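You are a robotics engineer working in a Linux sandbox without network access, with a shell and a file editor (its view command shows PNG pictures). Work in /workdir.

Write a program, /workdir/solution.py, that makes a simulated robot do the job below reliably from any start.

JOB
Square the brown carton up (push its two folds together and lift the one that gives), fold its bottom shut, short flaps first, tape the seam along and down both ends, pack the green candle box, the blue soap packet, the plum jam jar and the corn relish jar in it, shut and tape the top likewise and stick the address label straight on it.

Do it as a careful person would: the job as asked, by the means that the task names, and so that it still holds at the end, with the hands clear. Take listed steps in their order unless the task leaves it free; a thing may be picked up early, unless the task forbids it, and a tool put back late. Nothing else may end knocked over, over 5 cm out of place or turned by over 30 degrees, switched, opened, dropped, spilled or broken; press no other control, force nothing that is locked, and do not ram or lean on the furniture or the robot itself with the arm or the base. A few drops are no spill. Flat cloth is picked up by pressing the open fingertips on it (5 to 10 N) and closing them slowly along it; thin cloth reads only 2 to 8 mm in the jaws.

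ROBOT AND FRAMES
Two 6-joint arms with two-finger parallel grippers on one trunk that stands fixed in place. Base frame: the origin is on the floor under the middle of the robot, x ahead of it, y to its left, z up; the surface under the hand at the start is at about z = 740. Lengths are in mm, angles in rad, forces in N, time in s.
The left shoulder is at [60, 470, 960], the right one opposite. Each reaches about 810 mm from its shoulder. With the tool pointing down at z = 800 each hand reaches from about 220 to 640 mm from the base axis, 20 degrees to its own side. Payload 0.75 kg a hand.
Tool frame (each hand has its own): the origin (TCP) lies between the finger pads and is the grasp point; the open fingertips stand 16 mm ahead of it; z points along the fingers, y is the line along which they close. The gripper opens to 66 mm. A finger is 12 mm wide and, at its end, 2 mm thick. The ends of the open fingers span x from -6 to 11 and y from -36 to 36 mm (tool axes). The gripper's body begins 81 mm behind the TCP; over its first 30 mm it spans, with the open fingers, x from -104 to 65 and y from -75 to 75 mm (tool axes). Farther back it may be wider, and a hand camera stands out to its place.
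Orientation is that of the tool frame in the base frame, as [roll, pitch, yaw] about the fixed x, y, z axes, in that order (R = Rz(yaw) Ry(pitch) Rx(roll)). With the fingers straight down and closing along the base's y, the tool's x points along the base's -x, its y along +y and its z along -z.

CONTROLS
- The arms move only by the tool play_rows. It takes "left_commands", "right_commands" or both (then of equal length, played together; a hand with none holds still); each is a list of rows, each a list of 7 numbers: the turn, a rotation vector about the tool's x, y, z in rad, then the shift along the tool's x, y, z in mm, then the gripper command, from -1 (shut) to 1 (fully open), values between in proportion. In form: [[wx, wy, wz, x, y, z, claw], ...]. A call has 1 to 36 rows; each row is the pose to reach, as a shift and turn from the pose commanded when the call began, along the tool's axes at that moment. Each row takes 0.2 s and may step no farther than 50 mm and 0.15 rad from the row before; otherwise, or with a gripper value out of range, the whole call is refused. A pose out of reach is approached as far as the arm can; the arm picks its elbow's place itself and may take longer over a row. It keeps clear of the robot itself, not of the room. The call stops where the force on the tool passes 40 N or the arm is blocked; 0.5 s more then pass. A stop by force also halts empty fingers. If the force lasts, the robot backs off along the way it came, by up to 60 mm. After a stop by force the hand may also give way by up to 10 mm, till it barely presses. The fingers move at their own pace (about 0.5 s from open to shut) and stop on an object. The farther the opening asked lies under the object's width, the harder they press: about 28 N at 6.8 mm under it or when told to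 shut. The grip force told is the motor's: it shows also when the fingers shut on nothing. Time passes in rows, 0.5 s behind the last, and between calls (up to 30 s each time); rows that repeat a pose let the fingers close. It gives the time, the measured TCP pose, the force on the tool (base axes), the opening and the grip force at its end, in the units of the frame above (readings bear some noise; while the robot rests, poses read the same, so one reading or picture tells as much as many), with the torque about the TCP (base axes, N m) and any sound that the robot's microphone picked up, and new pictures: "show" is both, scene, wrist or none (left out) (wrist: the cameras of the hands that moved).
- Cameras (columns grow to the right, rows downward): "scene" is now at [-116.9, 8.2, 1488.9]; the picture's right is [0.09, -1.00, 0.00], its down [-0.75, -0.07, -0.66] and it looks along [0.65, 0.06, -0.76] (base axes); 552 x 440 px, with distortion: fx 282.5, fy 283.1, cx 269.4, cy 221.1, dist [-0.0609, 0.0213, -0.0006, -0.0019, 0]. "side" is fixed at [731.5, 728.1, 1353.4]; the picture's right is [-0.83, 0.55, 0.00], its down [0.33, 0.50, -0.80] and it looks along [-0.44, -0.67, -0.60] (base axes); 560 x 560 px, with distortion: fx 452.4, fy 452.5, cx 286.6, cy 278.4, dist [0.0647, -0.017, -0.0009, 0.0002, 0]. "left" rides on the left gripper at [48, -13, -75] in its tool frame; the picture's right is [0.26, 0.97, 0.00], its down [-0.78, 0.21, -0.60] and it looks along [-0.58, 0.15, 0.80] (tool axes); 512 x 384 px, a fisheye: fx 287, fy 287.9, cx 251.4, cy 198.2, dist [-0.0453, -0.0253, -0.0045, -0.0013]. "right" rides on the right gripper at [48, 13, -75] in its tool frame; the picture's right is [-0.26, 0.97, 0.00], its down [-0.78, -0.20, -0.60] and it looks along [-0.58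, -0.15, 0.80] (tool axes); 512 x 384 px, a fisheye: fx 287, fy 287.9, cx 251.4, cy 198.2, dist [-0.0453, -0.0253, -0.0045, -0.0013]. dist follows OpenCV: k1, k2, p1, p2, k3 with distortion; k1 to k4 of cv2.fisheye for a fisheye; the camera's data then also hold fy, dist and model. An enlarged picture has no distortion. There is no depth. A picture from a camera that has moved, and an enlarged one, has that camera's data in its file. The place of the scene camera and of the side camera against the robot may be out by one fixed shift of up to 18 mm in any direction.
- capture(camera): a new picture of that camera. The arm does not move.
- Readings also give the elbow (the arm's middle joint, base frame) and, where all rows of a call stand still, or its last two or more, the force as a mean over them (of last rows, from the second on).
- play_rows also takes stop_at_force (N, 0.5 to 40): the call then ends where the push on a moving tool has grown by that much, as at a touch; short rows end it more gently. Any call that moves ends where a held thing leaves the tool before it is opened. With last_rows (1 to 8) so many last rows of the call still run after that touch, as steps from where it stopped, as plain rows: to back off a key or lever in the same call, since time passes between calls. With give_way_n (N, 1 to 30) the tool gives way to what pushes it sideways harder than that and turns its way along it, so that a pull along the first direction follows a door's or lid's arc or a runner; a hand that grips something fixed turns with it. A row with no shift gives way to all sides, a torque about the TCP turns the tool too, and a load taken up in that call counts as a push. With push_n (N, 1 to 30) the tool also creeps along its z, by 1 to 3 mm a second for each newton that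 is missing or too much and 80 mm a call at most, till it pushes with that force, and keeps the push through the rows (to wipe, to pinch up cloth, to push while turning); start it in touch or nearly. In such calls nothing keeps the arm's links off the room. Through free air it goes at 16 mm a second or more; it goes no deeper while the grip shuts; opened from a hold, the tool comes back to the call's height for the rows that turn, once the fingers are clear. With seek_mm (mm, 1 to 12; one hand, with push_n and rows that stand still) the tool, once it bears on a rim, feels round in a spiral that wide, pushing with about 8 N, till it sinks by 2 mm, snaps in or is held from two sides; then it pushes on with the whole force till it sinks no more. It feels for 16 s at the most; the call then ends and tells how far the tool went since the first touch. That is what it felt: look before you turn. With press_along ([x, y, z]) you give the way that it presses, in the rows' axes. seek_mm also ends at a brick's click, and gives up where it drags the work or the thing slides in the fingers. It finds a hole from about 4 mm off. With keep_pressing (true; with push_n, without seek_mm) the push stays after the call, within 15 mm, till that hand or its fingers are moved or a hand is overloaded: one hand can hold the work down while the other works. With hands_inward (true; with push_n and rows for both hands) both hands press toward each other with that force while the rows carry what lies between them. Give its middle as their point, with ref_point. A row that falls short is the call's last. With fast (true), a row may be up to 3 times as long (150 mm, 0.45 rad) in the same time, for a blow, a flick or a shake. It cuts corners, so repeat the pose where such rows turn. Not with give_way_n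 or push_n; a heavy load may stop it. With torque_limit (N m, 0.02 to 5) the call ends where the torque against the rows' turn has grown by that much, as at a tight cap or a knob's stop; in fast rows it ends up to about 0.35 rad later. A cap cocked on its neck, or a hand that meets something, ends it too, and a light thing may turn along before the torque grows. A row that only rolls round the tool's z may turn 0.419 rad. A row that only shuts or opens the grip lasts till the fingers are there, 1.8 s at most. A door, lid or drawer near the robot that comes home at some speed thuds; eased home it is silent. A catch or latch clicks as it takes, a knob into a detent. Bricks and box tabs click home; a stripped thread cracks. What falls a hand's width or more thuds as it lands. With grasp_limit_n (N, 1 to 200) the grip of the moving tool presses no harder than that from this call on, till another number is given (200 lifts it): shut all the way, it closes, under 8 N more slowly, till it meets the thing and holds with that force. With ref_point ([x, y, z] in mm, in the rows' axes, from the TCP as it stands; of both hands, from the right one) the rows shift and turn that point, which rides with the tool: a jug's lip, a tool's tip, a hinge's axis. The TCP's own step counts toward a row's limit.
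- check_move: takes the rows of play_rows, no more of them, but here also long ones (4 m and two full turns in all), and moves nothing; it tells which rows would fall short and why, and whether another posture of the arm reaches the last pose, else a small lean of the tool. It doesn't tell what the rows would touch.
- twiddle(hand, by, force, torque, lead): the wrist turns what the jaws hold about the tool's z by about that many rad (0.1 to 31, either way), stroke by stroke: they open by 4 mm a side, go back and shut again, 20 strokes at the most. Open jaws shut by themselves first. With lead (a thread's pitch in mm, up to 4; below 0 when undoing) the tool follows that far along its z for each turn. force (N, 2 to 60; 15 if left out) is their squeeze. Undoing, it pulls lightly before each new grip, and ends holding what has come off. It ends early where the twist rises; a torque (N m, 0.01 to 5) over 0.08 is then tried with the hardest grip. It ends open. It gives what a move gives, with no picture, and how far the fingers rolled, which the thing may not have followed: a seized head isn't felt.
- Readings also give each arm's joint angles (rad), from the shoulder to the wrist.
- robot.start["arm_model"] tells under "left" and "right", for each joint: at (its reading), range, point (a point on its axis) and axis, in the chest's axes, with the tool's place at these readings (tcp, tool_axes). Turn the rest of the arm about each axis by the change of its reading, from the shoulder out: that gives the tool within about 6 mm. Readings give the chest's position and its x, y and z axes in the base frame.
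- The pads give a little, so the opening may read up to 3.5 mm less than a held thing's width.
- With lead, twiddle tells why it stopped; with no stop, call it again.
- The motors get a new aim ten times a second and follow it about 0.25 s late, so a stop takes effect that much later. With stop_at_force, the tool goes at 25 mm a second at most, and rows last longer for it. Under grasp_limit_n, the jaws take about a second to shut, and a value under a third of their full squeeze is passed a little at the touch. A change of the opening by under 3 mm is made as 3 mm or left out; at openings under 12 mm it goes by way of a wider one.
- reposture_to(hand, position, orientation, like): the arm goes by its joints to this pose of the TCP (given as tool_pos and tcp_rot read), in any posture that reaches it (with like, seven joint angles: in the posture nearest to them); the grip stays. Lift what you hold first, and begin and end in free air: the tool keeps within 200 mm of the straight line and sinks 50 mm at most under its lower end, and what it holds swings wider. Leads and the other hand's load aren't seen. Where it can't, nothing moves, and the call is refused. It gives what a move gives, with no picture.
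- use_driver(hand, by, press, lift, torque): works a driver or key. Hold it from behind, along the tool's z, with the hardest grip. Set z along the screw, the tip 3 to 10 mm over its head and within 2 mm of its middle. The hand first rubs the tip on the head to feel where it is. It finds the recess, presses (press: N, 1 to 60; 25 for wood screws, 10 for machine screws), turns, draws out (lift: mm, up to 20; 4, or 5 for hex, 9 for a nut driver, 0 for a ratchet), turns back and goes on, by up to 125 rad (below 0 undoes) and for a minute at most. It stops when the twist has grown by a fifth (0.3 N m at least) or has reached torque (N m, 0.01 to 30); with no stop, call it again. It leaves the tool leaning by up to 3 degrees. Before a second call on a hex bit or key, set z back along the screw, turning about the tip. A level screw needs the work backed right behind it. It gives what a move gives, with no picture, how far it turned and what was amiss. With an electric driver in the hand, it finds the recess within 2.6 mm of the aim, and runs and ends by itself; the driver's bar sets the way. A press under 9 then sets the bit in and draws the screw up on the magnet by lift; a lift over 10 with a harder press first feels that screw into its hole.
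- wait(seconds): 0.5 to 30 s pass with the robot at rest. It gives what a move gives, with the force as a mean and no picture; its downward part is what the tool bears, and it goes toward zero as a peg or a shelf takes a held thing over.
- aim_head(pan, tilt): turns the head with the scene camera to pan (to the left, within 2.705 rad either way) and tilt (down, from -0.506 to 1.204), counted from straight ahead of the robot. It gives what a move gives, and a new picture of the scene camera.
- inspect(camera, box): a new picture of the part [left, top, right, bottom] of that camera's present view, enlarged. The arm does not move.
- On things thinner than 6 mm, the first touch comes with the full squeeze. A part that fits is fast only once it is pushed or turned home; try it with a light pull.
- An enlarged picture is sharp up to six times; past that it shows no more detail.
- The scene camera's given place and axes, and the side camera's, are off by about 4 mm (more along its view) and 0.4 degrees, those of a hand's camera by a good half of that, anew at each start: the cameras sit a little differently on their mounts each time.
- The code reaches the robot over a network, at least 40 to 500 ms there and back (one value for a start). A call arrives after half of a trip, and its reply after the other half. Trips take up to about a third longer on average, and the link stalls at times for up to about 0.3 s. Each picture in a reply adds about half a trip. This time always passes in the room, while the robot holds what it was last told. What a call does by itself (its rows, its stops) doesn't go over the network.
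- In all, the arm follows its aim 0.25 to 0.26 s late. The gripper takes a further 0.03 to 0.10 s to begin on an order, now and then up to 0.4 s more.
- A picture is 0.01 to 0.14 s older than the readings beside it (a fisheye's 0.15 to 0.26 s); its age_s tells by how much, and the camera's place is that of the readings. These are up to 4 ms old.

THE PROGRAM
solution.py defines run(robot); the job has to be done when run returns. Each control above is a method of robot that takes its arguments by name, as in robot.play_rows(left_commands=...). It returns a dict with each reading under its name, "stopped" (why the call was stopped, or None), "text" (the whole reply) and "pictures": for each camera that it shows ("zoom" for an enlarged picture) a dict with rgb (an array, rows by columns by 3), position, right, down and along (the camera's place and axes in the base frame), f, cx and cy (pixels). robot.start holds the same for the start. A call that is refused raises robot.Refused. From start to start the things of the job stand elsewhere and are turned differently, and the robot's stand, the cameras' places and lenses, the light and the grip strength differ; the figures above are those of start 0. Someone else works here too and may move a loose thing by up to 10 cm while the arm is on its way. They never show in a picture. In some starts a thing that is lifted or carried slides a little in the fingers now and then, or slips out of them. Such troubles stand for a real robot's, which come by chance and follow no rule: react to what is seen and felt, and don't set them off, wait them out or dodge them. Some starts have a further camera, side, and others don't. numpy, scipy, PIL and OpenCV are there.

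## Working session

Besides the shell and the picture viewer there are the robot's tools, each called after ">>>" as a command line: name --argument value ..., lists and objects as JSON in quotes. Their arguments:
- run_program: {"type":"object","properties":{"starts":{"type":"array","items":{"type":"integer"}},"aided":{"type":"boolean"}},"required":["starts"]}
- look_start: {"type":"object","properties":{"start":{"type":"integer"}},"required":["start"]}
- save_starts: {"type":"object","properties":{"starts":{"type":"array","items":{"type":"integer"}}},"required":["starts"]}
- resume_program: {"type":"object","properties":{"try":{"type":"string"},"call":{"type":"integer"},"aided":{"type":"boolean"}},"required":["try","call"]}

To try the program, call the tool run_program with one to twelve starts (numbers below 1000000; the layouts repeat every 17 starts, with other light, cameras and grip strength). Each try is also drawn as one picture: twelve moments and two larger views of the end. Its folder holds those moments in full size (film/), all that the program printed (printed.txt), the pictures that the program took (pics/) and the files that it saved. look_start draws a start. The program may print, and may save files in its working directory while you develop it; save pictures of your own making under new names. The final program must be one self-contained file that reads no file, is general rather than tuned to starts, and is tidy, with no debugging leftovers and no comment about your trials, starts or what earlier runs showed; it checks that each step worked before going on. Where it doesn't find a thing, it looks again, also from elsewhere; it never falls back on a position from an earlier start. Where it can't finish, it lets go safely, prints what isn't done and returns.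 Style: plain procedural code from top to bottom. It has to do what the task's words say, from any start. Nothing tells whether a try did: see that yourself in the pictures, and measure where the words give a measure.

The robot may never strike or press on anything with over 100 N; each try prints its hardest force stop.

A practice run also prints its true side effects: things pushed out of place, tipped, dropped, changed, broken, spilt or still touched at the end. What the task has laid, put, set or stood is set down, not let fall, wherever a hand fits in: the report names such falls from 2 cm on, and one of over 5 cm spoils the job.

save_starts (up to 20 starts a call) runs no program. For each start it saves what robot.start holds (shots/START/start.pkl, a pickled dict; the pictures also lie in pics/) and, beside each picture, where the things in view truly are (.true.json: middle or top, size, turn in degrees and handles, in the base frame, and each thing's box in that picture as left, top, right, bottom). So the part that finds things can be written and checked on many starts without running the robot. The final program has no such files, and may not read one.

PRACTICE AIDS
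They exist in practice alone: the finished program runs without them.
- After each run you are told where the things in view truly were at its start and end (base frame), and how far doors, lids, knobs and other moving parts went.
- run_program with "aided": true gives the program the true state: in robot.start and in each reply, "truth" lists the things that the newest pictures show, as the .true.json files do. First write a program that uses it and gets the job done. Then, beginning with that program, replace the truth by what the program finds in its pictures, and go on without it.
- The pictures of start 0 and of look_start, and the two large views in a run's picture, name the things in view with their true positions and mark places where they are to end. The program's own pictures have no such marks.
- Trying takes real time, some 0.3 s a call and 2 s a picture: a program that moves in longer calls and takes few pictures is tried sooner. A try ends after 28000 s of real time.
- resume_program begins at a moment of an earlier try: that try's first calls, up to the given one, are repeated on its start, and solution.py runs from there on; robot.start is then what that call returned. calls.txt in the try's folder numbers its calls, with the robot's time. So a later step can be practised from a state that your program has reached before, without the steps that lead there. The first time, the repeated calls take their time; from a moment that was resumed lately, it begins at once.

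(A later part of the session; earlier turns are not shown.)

```bash
cd /workdir && ls
```

```text
dry.py
e1.py
e10.py
e11.py
e12.py
e13.py
e2.py
e3.py
e4.py
e5.py
e6.py
e7.py
e8.py
e9.py
g0.py
g1.py
g2.py
g3.py
g4.py
g5.py
job.py
kin.py
lib0.py
lib1.py
lib2.py
mk.py
pics
runs
shots
solution.py
start0
tmp
vis.py
```

```bash
cd /workdir && cat lib2.py
```

```text
import numpy as np, cv2, time, pickle, base64
from scipy.spatial.transform import Rotation as Rot
np.set_printoptions(precision=1,suppress=True,linewidth=160)
HANDS=('left','right')
SIDE={'left':1.0,'right':-1.0}
X,Y,Z=np.eye(3)
LIMITS=np.array([[-3.0,3.0],[-1.78,1.19],[0.07,3.07],[-3.0,3.0],[-1.80,2.16],[-3.0,3.0]])
UPPER=np.hypot(59.55,300.0); CRANK=np.arctan2(59.55,300.0)
S={}; ARM={}; W={}
class Trouble(Exception): pass
def unit(v):
    v=np.asarray(v,float); return v/np.linalg.norm(v)
def turn(axis,deg): return Rot.from_rotvec(unit(axis)*np.radians(deg)).as_matrix()
def rpy(r): return Rot.from_euler('xyz',r).as_matrix()
def axes(z,y):
    z=unit(z); y=np.asarray(y,float); y=unit(y-z*(y@z)); return np.column_stack([np.cross(y,z),y,z])
def axes_x(z,x): return axes(z,np.cross(z,x))
def Rz(a): c,s=np.cos(a),np.sin(a); return np.array([[c,-s,0],[s,c,0],[0,0,1.]])
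def Ry(a): c,s=np.cos(a),np.sin(a); return np.array([[c,0,s],[0,1.,0],[-s,0,c]])
def sind(a): return np.sin(np.radians(a))
def cosd(a): return np.cos(np.radians(a))
def shoulder(h): return np.array([60.0,470.0*SIDE[h],960.0])
def fk(h,q):
    s=-SIDE[h]; A=Rz(s*q[0]); F=A@Ry(q[1]+q[2]); R=F@Rz(s*q[3])@Ry(q[4])@Rz(s*q[5])
    return shoulder(h)+A@Ry(q[1])@[59.55,0,300.0]+300.0*F[:,2]+199.7*R[:,2],R
def ik_all(h,p,R):
    s=-SIDE[h]; w=p-199.7*R[:,2]-shoulder(h); d=np.linalg.norm(w)
    if d>UPPER+299.0 or d<60: return []
    az=np.arctan2(w[1],w[0]); pitch=np.arctan2(np.hypot(w[0],w[1]),w[2])
    a=np.arccos((UPPER**2+d*d-300.0**2)/(2*UPPER*d)); b=np.arccos((300.0**2+d*d-UPPER**2)/(600.0*d))
    q1=pitch-a-CRANK; q2=pitch+b-q1
    W=(Rz(az)@Ry(q1+q2)).T@R; out=[]
    for sg in (1,-1):
        q4=sg*np.arccos(np.clip(W[2,2],-1,1))
        out.append(np.array([s*az,q1,q2,s*np.arctan2(sg*W[1,2],sg*W[0,2]),q4,s*np.arctan2(sg*W[2,1],-sg*W[2,0])]))
    return out
def margin(q): return min((q-LIMITS[:,0]).min(),(LIMITS[:,1]-q).min())
def ik(h,p,R,near):
    c=[q for q in ik_all(h,np.asarray(p,float),R) if margin(q)>0]
    return min(c,key=lambda q:np.abs(q-near).sum()) if c else None
def joints(h): return np.delete(np.array(S['r'][h+'_joint angles'],float),2)
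def pose(h): return np.array(S['r'][h+'_tool_pos'],float),rpy(S['r'][h+'_tcp_rot'])
def force(h): return np.array(S['r'][h+'_contact_force'],float)
def gap(h): return S['r'][h+'_finger_gap']
def angle(A,B): return np.linalg.norm(Rot.from_matrix(A.T@B).as_rotvec())
def aim(h): return ARM[h]['aim']
def play_of(q):
    r=UPPER*np.sin(q[1]+CRANK)+300*np.sin(q[1]+q[2])
    return np.array([4,11+0.021*r,9.5,4,6,4])/1000, np.array([0,0.07*(r-235),0,0,3,0])/1000
def adopt(h):
    """The commanded pose is the measured one."""
    a=ARM[h]; p,R=pose(h); a['cmd']=(p,R); a['aim']=[p,R,a['aim'][2]]
    q=ik(h,p,R,joints(h)); q=joints(h) if q is None else q
    w,sag=play_of(q); a['q']=q; a['target']=q+a['bias']; a['slack']=np.clip((sag-a['bias'])/w,-1,1)
def init(robot,anchor=False):
    S['robot']=robot; S['r']=robot.start
    for h in HANDS:
        ARM[h]={'aim':[None,None,1.0 if gap(h)>60 else -1.0],'bias':np.zeros(6)}
        adopt(h)
    if 'SAVED' in globals():
        a,w=pickle.loads(base64.b64decode(SAVED)); ARM.update(a); W.update(w)
    keep()
def keep():
    with open('state.pkl','ab') as f: pickle.dump((S['r']['time'],pickle.dumps((ARM,{k:v for k,v in W.items() if k not in ('side','scene')}))),f)
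def reanchor(h):
    p,R=pose(h)
    S['r']=S['robot'].reposture_to(hand=h,position=[float(v) for v in p],orientation=[float(v) for v in S['r'][h+'_tcp_rot']],like=S['r'][h+'_joint angles'])
    adopt(h)
    if not any('measured one' in l for l in extra(S['r'])): ARM[h]['cmd']=(p,R)
def extra(r):
    return [l for l in r['text'].split('\n') if not l.startswith(('time','left_','right_','chest','head pan','left joints','right joints','stops so far'))]
def show(tag='',hands=HANDS):
    r=S['r']
    for h in hands:
        p,R=pose(h)
        print(f"{tag} {h[0]} t={r['time']} p={p} e={p-aim(h)[0]} ae={np.degrees(angle(R,aim(h)[1])):.1f} F={force(h)} gap={gap(h)}/{r[h+'_finger_force']}")
    if extra(r): print('    ',[l[:110] for l in extra(r)[:1]])
def blend(a,b,t):
    return [a[0]+(b[0]-a[0])*t,a[1]@Rot.from_rotvec(Rot.from_matrix(a[1].T@b[1]).as_rotvec()*t).as_matrix(),b[2]]
def divide(seqs,step,ang):
    n=len(next(iter(seqs.values()))); out={h:[] for h in seqs}
    for i in range(1,n):
        m=int(max(1,*[np.ceil(max(np.linalg.norm(s[i][0]-s[i-1][0])/step,angle(s[i][1],s[i-1][1])/ang)-1e-6) for s in seqs.values()]))
        for h,s in seqs.items(): out[h]+=[blend(s[i-1],s[i],(j+1)/m) for j in range(m)]
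    return out
def play(keys,step=25.0,ang=0.11,**kw):
    """keys: {hand: [(p,R,grip), ...]}; None keeps the last value."""
    full={}
    for h in keys:
        seq=[aim(h)]
        for k in keys[h]:
            k=list(k)+[None]*(3-len(k))
            seq.append([seq[-1][i] if k[i] is None else (np.asarray(k[i],float) if i<2 else k[i]) for i in range(3)])
        full[h]=seq
    n=max(len(s) for s in full.values())
    for h in full: full[h]+=[full[h][-1]]*(n-len(full[h]))
    want=divide(full,step,ang); cmds={}; new={}
    for h in want:
        a=dict(ARM[h]); cmds[h]=[[*a['cmd'],a['aim'][2]]]
        for p,R,g in want[h]:
            q=ik(h,p,R,a['q'])
            if q is None or np.abs(q-a['q']).max()>0.7: raise Trouble(f'{h} hand cannot reach {p} z={R[:,2].round(2).tolist()} from {a["q"].round(2).tolist()} {None if q is None else q.round(2).tolist()}')
            t=q+a['bias']; a['slack']=np.clip(a['slack']+(t-a['target'])/0.001,-1,1); a['target']=t; a['q']=q
            w,sag=play_of(q); cmds[h].append([*fk(h,t+w*a['slack']-sag),g])
        a['aim']=want[h][-1]; new[h]=a
    path=divide(cmds,49.0,0.148)
    N=len(next(iter(path.values()))); size=int(np.ceil(N/np.ceil(N/36)))
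    pic=kw.pop('show',None)
    for h in new: ARM[h]=new[h]
    for i in range(0,N,size):
        args=dict(kw)
        if pic and i+size>=N: args['show']=pic
        for h in path:
            p0,R0=ARM[h]['cmd']
            args[h+'_commands']=[[float(v) for v in (*Rot.from_matrix(R0.T@R).as_rotvec(),*(R0.T@(p-p0)),g)] for p,R,g in path[h][i:i+size]]
        r=S['r']=S['robot'].play_rows(**args)
        for h in path:
            ARM[h]['cmd']=tuple(path[h][i:i+size][-1][:2])
            if r['stopped'] and "row's line" in r['stopped']:
                k=i+int(r['stopped'].split('row ')[1].split()[0].strip(':'))-1
                a,b=(path[h][k-1] if k else cmds[h][0]),path[h][k]
                d=b[0]-a[0]; t=(pose(h)[0]-a[0])@d/max(d@d,1e-6)
                slack=ARM[h]['slack']; adopt(h); ARM[h]['cmd']=(a[0]+t*d,blend(a,b,np.clip(t,0,1))[1])
            elif r['stopped'] or 'push_n' in kw or 'give_way_n' in kw or h+' hand out of reach' in r['text']: adopt(h)
        if r['stopped'] or 'out of reach' in r['text']: print('!!',r['time'],[l[:260] for l in extra(r)[:2]])
        if r['stopped'] and 'held thing' in r['stopped'] and not ARM['left'].get('holds') and not ARM['right'].get('holds'):
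            k=(i+int(r['stopped'].split('row ')[1].split()[0].strip(':'))-1)*len(want[h])//N
            return play({h:want[h][k:] for h in want},step,ang,**kw)
        if r['stopped'] or 'out of reach' in r['text']: break
    keep()
    return r
def go(h,p=None,R=None,g=None,**kw): return play({h:[(p,R,g)]},**kw)
def settle(hands,tol=1.2,n=3):
    for _ in range(n):
        todo=[h for h in hands if np.linalg.norm(pose(h)[0]-aim(h)[0])>tol or angle(pose(h)[1],aim(h)[1])>0.02]
        if not todo: return
        for h in todo:
            q=ik(h,*pose(h),joints(h)); q=joints(h) if q is None else q
            e=ARM[h]['q']-q; e[np.abs(e)<0.0015]=0
            ARM[h]['bias']=np.clip(ARM[h]['bias']+0.8*e,-0.04,0.04)
        play({h:[(None,)] for h in todo})
def joint_keys(h,p,R,g=None,near=None):
    q0=ARM[h]['q']; q1=ik(h,p,R,q0 if near is None else near)
    if q1 is None: raise Trouble(f'no ik {h} {p} {R}')
    n=int(np.ceil(np.abs(q1-q0).max()/0.08))+1
    return [(*fk(h,q0+(q1-q0)*(i+1)/n),g) for i in range(n)]
def swing(h,p,R,g=None,near=None,**kw):
    kw.setdefault('step',45); kw.setdefault('ang',0.14)
    return play({h:joint_keys(h,p,R,g,near)},**kw)
def proj(pic,P):
    d=np.asarray(P,float)-pic['position']; x,y,z=d@pic['right'],d@pic['down'],d@pic['along']
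    if pic.get('model')=='fisheye':
        r=np.hypot(x,y); t=np.arctan2(r,z); k=pic['dist']; td=t*(1+k[0]*t**2+k[1]*t**4+k[2]*t**6+k[3]*t**8)
        return np.array([pic['cx']+pic['f']*td*x/r,pic['cy']+pic['fy']*td*y/r])
    return np.array([pic['cx']+pic['f']*x/z,pic['cy']+pic.get('fy',pic['f'])*y/z])
def zoom(cam,P,w,pic=None):
    pic=pic or S['robot'].start['pictures'].get(cam) or S['robot'].capture(camera=cam)['pictures'][cam]
    u=proj(pic,P); H,W=pic['rgb'].shape[:2]; k=H/W
    return S['robot'].inspect(camera=cam,box=[int(max(0,u[0]-w)),int(max(0,u[1]-w*k)),int(min(W-1,u[0]+w)),int(min(H-1,u[1]+w*k))])
def truth(r): return {t['name']:t for t in r.get('truth',[])}
def carton_truth(r,tag=''):
    T=truth(r); s=''
    for n,t in sorted(T.items()):
        if n=='brown carton': s=f"c={t['centre']} yaw={t['yaw']} tilt={t['tilt']} z={t['foot_top_z']} "+s
        elif n.startswith('brown carton') and 'now' in t: s+=' '+''.join(w[0] for w in n.split()[2:])+f"={t['now']:.0f}"
    print(tag,'TRUTH',s)
def tip(P,R): return P-16*R[:,2]
def lag(h,d): return (aim(h)[0]-pose(h)[0])@d
def feel(hands,d,reach,step=3.0,limit=2.5):
    """Step along d till each hand trails its aim by limit more than at first."""
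    base={h:lag(h,d) for h in hands}; todo=list(hands); out={}
    for i in range(int(reach/step)):
        play({h:[(aim(h)[0]+step*d,)] for h in todo})
        for h in list(todo):

            if lag(h,d)-base[h]>limit: todo.remove(h); out[h]=pose(h)
        if not todo: return out
    raise Trouble('nothing felt')
def edge(P,R): return P-R@[11,0,16]
def thing(r,name,tag=''):
    t=truth(r).get(name)
    print(tag,name,None if t is None else {k:t[k] for k in ('centre','yaw','tilt','foot_top_z','handles') if k in t})
    return t
ROLLER=np.array([141,-50.5,0.]); GRIP=np.array([-55,-17,-4.]); RT=turn(Y,14)@np.diag([1.,-1,-1])
_c=np.array([[cosd(a),sind(a),0] for a in range(0,360,10)])
HULL=np.vstack([ROLLER+12*_c+[0,0,z] for z in (-28,26)]+[[32,8,z]+54*_c for z in (-24,24)]+[[[-35,-35,-29],[-35,10,-29]]])
def gunR(psi,th,rho): return turn(Z,psi)@turn(Y,th)@turn(X,rho)
def gun_key(P,G,g=None): return (P+G@(GRIP-ROLLER),G@RT,g)
def on_nose(P,G,dz=0):
    P=P.copy(); P[2]=740+dz-((HULL-ROLLER)@G.T)[:,2].min(); return gun_key(P,G)
def gun_truth(r,tag=''):
    t=truth(r).get('red tape gun')
    if t is None: print(tag,'no gun'); return
    p,R=pose('left'); G=R@RT.T
    print(tag,'gun in hand: centre',G.T@(np.array(t['centre'])-p)+GRIP,'handle',G.T@(np.array(t['handles'][0])-p)+GRIP-[-93.3,-17.2,0],t['tilt'],t['foot_top_z'],'gap',gap('left'),'Tq',(G.T@S['r']['left_wrist_torque']).round(2).tolist())
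TIP=np.array([5,0,16.])
def at(P,R,g=None): return (P-R@TIP,R,g)
def leaning(d,deg,flip=1):
    """Fingers down, their tips leaning toward d by deg; the camera's side faces d (flip=-1: away)."""
    return axes_x(-Z*cosd(deg)+d*sind(deg),flip*(d*cosd(deg)+Z*sind(deg)))
def swing2(goals,**kw):
    q0={h:ARM[h]['q'] for h in goals}; q1={}
    for h,k in goals.items():
        q1[h]=ik(h,k[0],k[1],k[3] if len(k)>3 else q0[h])
        if q1[h] is None: raise Trouble(f'no ik {h} {k[0]} {k[1]}')
    n=int(np.ceil(max(np.abs(q1[h]-q0[h]).max() for h in goals)/0.08))+1
    kw.setdefault('step',45); kw.setdefault('ang',0.14)
    return play({h:[(*fk(h,q0[h]+(q1[h]-q0[h])*(i+1)/n),goals[h][2]) for i in range(n)] for h in goals},**kw)
def look(P,w=150,tag='',cam='side'):
    r=zoom(cam,P,w,W.get(cam)); carton_truth(r,tag)
    T=truth(r); print('     ',{n[13:]:t['centre'] for n,t in T.items() if n.endswith('wall')})
    return r
def both(seq,**kw): return play({h:[k[h] for k in seq] for h in seq[0]},**kw)
def finger(P,R,w,side): return (P-R@[2,side*(w/2+1),16],R,w/33-1)
def vee(T1,T2,x,z):
    """Fingertips at T1 and T2, tool x as given, pointing roughly along z; returns the key."""
    y=unit(T2-T1); y=y*np.sign(np.cross(x,y)@z); R=axes(np.cross(x,y),y); return ((T1+T2)/2-R@[2,0,16],R,min(1,np.linalg.norm(T2-T1)/33-1))
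def parts(r): return {n[13:]:np.array(t['centre']) for n,t in truth(r).items() if n.startswith('brown carton')}
def look(P,w=150,tag='',cam='side'):
    r=zoom(cam,P,w,W.get(cam)); carton_truth(r,tag); W['truth']=list({**{t['name']:t for t in W.get('truth',[])},**truth(r)}.values()); keep(); return r
def hand_balls(w):
    B=[]
    for s in (1,-1):
        for x,y,z,r in ((-3,2,13,3),(8,2,13,3),(-5,4,0,6),(9,4,0,6),(-10,7,-20,8),(11,7,-20,8),(-17,13,-42,10),(13,13,-42,10),(0,12,-62,16)): B.append((x,s*(w/2+y),z,r))
        B+=[(x,s*y,-87,14) for x in (-10,10) for y in (12,37,62)]
    return np.array(B+[(49,0,-75,16),(-45,0,-110,15),(-76,0,-103,25),(-100,0,-103,25),(0,0,-122,33),(0,0,-160,33),(0,0,-200,33)],float)
def arm_balls(h,Q,w):
    """Centres (n,m,3) and radii (m) of the balls that stand for an arm in the postures Q."""
    Q=np.atleast_2d(Q); s=-SIDE[h]
    A=Rot.from_euler('ZY',np.c_[s*Q[:,0],Q[:,1]]); F=Rot.from_euler('ZY',np.c_[s*Q[:,0],Q[:,1]+Q[:,2]])
    R=(F*Rot.from_euler('ZYZ',np.c_[s*Q[:,3],Q[:,4],s*Q[:,5]])).as_matrix()
    elbow=shoulder(h)+A.apply([59.55,0,300]); wrist=elbow+F.apply([0,0,300]); H=hand_balls(w)
    if ARM[h].get('load') is not None: H=np.vstack([H,ARM[h]['load']])
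    P=wrist[:,None]+np.einsum('nij,mj->nmi',R,H[:,:3]+[0,0,199.7])
    t=np.arange(1,7)[None,:,None]/6
    return np.concatenate([P,wrist[:,None]*(1-t)+elbow[:,None]*t,elbow[:,None]*(1-t[:,:3])+shoulder(h)*t[:,:3]],1),np.r_[H[:,3],[40,40,28,28,30,40],[35]*3]
def block(c,size,R=np.eye(3)): return (np.asarray(c,float),np.asarray(size,float)/2,R)
ROOM={'table':block([500,0,640],[2000,3000,200]),'plate':block([-20,0,790],[400,1400,130])}
def width(h): return 33*(1+aim(h)[2])
def clearance(h,Q,w,skip=(),why=False):
    P,r=arm_balls(h,Q,w); out={}
    for n,(c,half,R) in {**ROOM,**W.get('things',{})}.items():
        if n.startswith(tuple(skip)): continue
        d=np.abs((P-c)@R)-half; out[n]=(np.linalg.norm(np.maximum(d,0),axis=2)+np.minimum(d.max(2),0)-r).min(1)
    o=HANDS[h=='left']
    if 'arm' not in skip:
        P2,r2=arm_balls(o,ARM[o]['q'],width(o)); out['arm']=(np.linalg.norm(P[:,:,None]-P2,axis=3)-r[:,None]-r2).min((1,2))-10
    if why: return {n:round(v.min()) for n,v in out.items() if v.min()<25}
    return np.min(list(out.values()),0)
def trace(h,keys,q):
    """The postures along keys from the posture q on, or None where the arm can't follow."""
    out=[q]
    for k in divide({h:[list(k) for k in keys]},30,0.12)[h] if len(keys)>1 else []:
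        q=ik(h,k[0],k[1],out[-1])
        if q is None or np.abs(q-out[-1]).max()>0.6: return None
        out.append(q)
    return np.array(out)
def posture(h,keys):
    """The posture at the first key from which the arm follows all keys best."""
    found=[Q for Q in (trace(h,keys,q) for q in ik_all(h,*keys[0][:2]) if margin(q)>0) if Q is not None]
    if not found: return None
    return max(found,key=lambda Q:min(0.15,min(margin(q) for q in Q))-0.005*np.abs(Q[0]-ARM[h]['q']).sum())
def travel(h,keys,again=2,**kw):
    """Go round the things to the first of keys."""
    Q=ARM[h].get('next')
    if Q is None or np.linalg.norm(fk(h,Q[0])[0]-keys[0][0])>0.5: Q=posture(h,keys)
    if Q is None: raise Trouble(f'the {h} hand cannot reach {keys[0][0]}')
    ARM[h]['bias']=np.zeros(6); q0,q1=ARM[h]['q'],Q[0]; g=keys[0][2]; w=max(width(h),33*(1+g)); rng=np.random.default_rng(0)
    c0,c1=clearance(h,[q0,q1],w); best=None
    def line(a,b): return np.linspace(a,b,int(np.abs(b-a).max()/0.07)+2)[1:]
    for i in range(400):
        vias=[]
        for t in ([],[0.5],[0.1,0.9])[min(i,1+i%2)]:
            v=q0+(q1-q0)*t+rng.normal(0,min(0.5,0.1+i/300),6)*[0.7,0.6,0.7,1,1,1]-[0,0.15,0,0,0,0]
            vias.append(np.clip(v,LIMITS[:,0]+0.1,LIMITS[:,1]-0.1))
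        nodes=[q0]+vias+[q1]; path=np.vstack([line(a,b) for a,b in zip(nodes,nodes[1:])])
        need=np.minimum(25,np.minimum(c0-2+60*np.abs(path-q0).max(1),c1-2+60*np.abs(path-q1).max(1)))
        short=max(0,(need-clearance(h,path,w)).max()); cost=len(path)+20*short+8*np.abs(np.diff(path[:,3]))[np.abs(path[1:,4])<0.2].sum()
        if best is None or cost<best[0]: best=(cost,short,path)
        if best[1]==0 and (i==0 or i>40): break
    if best[1]>15: raise Trouble(f'no free way for the {h} hand: {clearance(h,best[2],w,why=True)} {c0:.0f} {c1:.0f}')
    r=play({h:[(*fk(h,q),g) for q in best[2]]},step=48,ang=0.14,**kw)
    if np.abs(joints(h)-q1).max()>0.3 and not r['stopped']:
        print('travel again',joints(h).round(2).tolist(),q1.round(2).tolist()); adopt(h)
        if again: return travel(h,keys,again-1,**kw)
    return r
def set_things(T):
    th=W.setdefault('things',{})
    for n in ('green candle box','blue soap packet','plum jam jar','corn relish jar','red tape gun'):
        if n in T: th[n]=block(T[n]['centre'],T[n]['size'],turn(Z,T[n]['yaw']))
    if 'address label' in T:
        t=T['address label']; R=turn(Z,t['yaw']); th['feeder']=block(np.array(t['centre'])+R@[0,14,-37],[120,142,78],R)
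def tube(r=None,tag=''):
    """Standing tube from the truth: centre, long direction u, end wall direction d, angle."""
    T=truth(look(W.get('C',np.array([380,-30,873.])),200,tag)); t=T['brown carton']; y=np.radians(t['yaw']); u=-np.array([np.cos(y),np.sin(y),0]); n=np.cross(u,Z)
    lw=[abs(k-T['brown carton '+w+' wall']['now']) for w,k in (('left',0),('right',0),('back',180)) if 'brown carton '+w+' wall' in T][0]; d=-u*cosd(lw)+n*sind(lw); C=np.array(t['centre'])+85*d; W['C']=C
    return C,u,d,lw
def flap(C,out,half,zh,r,f,R,along=0):
    P=C+out*half+Z*zh+r*(-out*sind(f)+Z*cosd(f))+2*(out*cosd(f)+Z*sind(f))+along*np.cross(Z,out)
    return (P-R@[2,0,16],R,-1)
def box_block(C,u,size=(244,174,271)): W['things']['carton']=block(C,size,np.column_stack([u,np.cross(Z,u),Z]))
def heading(yaw): return turn(Z,-yaw)@Y
def choose(h,options,skip=('carton',),tell=True):
    """The list of keys that the arm follows with most room to spare."""
    best=None
    for i,keys in enumerate(options):
        for q in ik_all(h,*keys[0][:2]):
            Q=trace(h,keys,q) if margin(q)>0 else None
            if Q is None: continue
            m=min(margin(q) for q in Q); c=clearance(h,Q,33*(1+max(k[2] for k in keys)),skip+('arm',)).min()
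            score=min(m,0.2)*50+min(np.abs(Q[:,4]).min(),0.35)*30+min(c,15)-0.25*np.abs(Q[0]-ARM[h]['q']).sum()-0.02*i
            if best is None or score>best[0]: best=(score,keys,Q,i,m,c)
    if best is None: raise Trouble(f'the {h} hand cannot reach {options[0][0][0]}')
    if tell: print(h,'option',best[3],'margin %.2f clear %.0f q4 %.2f'%(best[4],best[5],np.abs(best[2][:,4]).min()))
    ARM[h]['next']=best[2]; return best[1]
def put(P,R,w,side=0): return (P-R@[2,side*(w/2+1),16],R,w/33-1)
def approach(make,hands=HANDS):
    for attempt in range(3):
        C,u,d,lw=tube(); box_block(C,u,(244+174*abs(cosd(lw)),174*sind(lw),271)); set_things({t['name']:t for t in W['truth']})
        K={h:choose(h,make(h,C,u,lw)) for h in hands}
        for h in hands: travel(h,K[h])
        if np.linalg.norm(tube()[0]-C)<6: settle(hands); return K
        print('MOVED')
    raise Trouble('moved')
```

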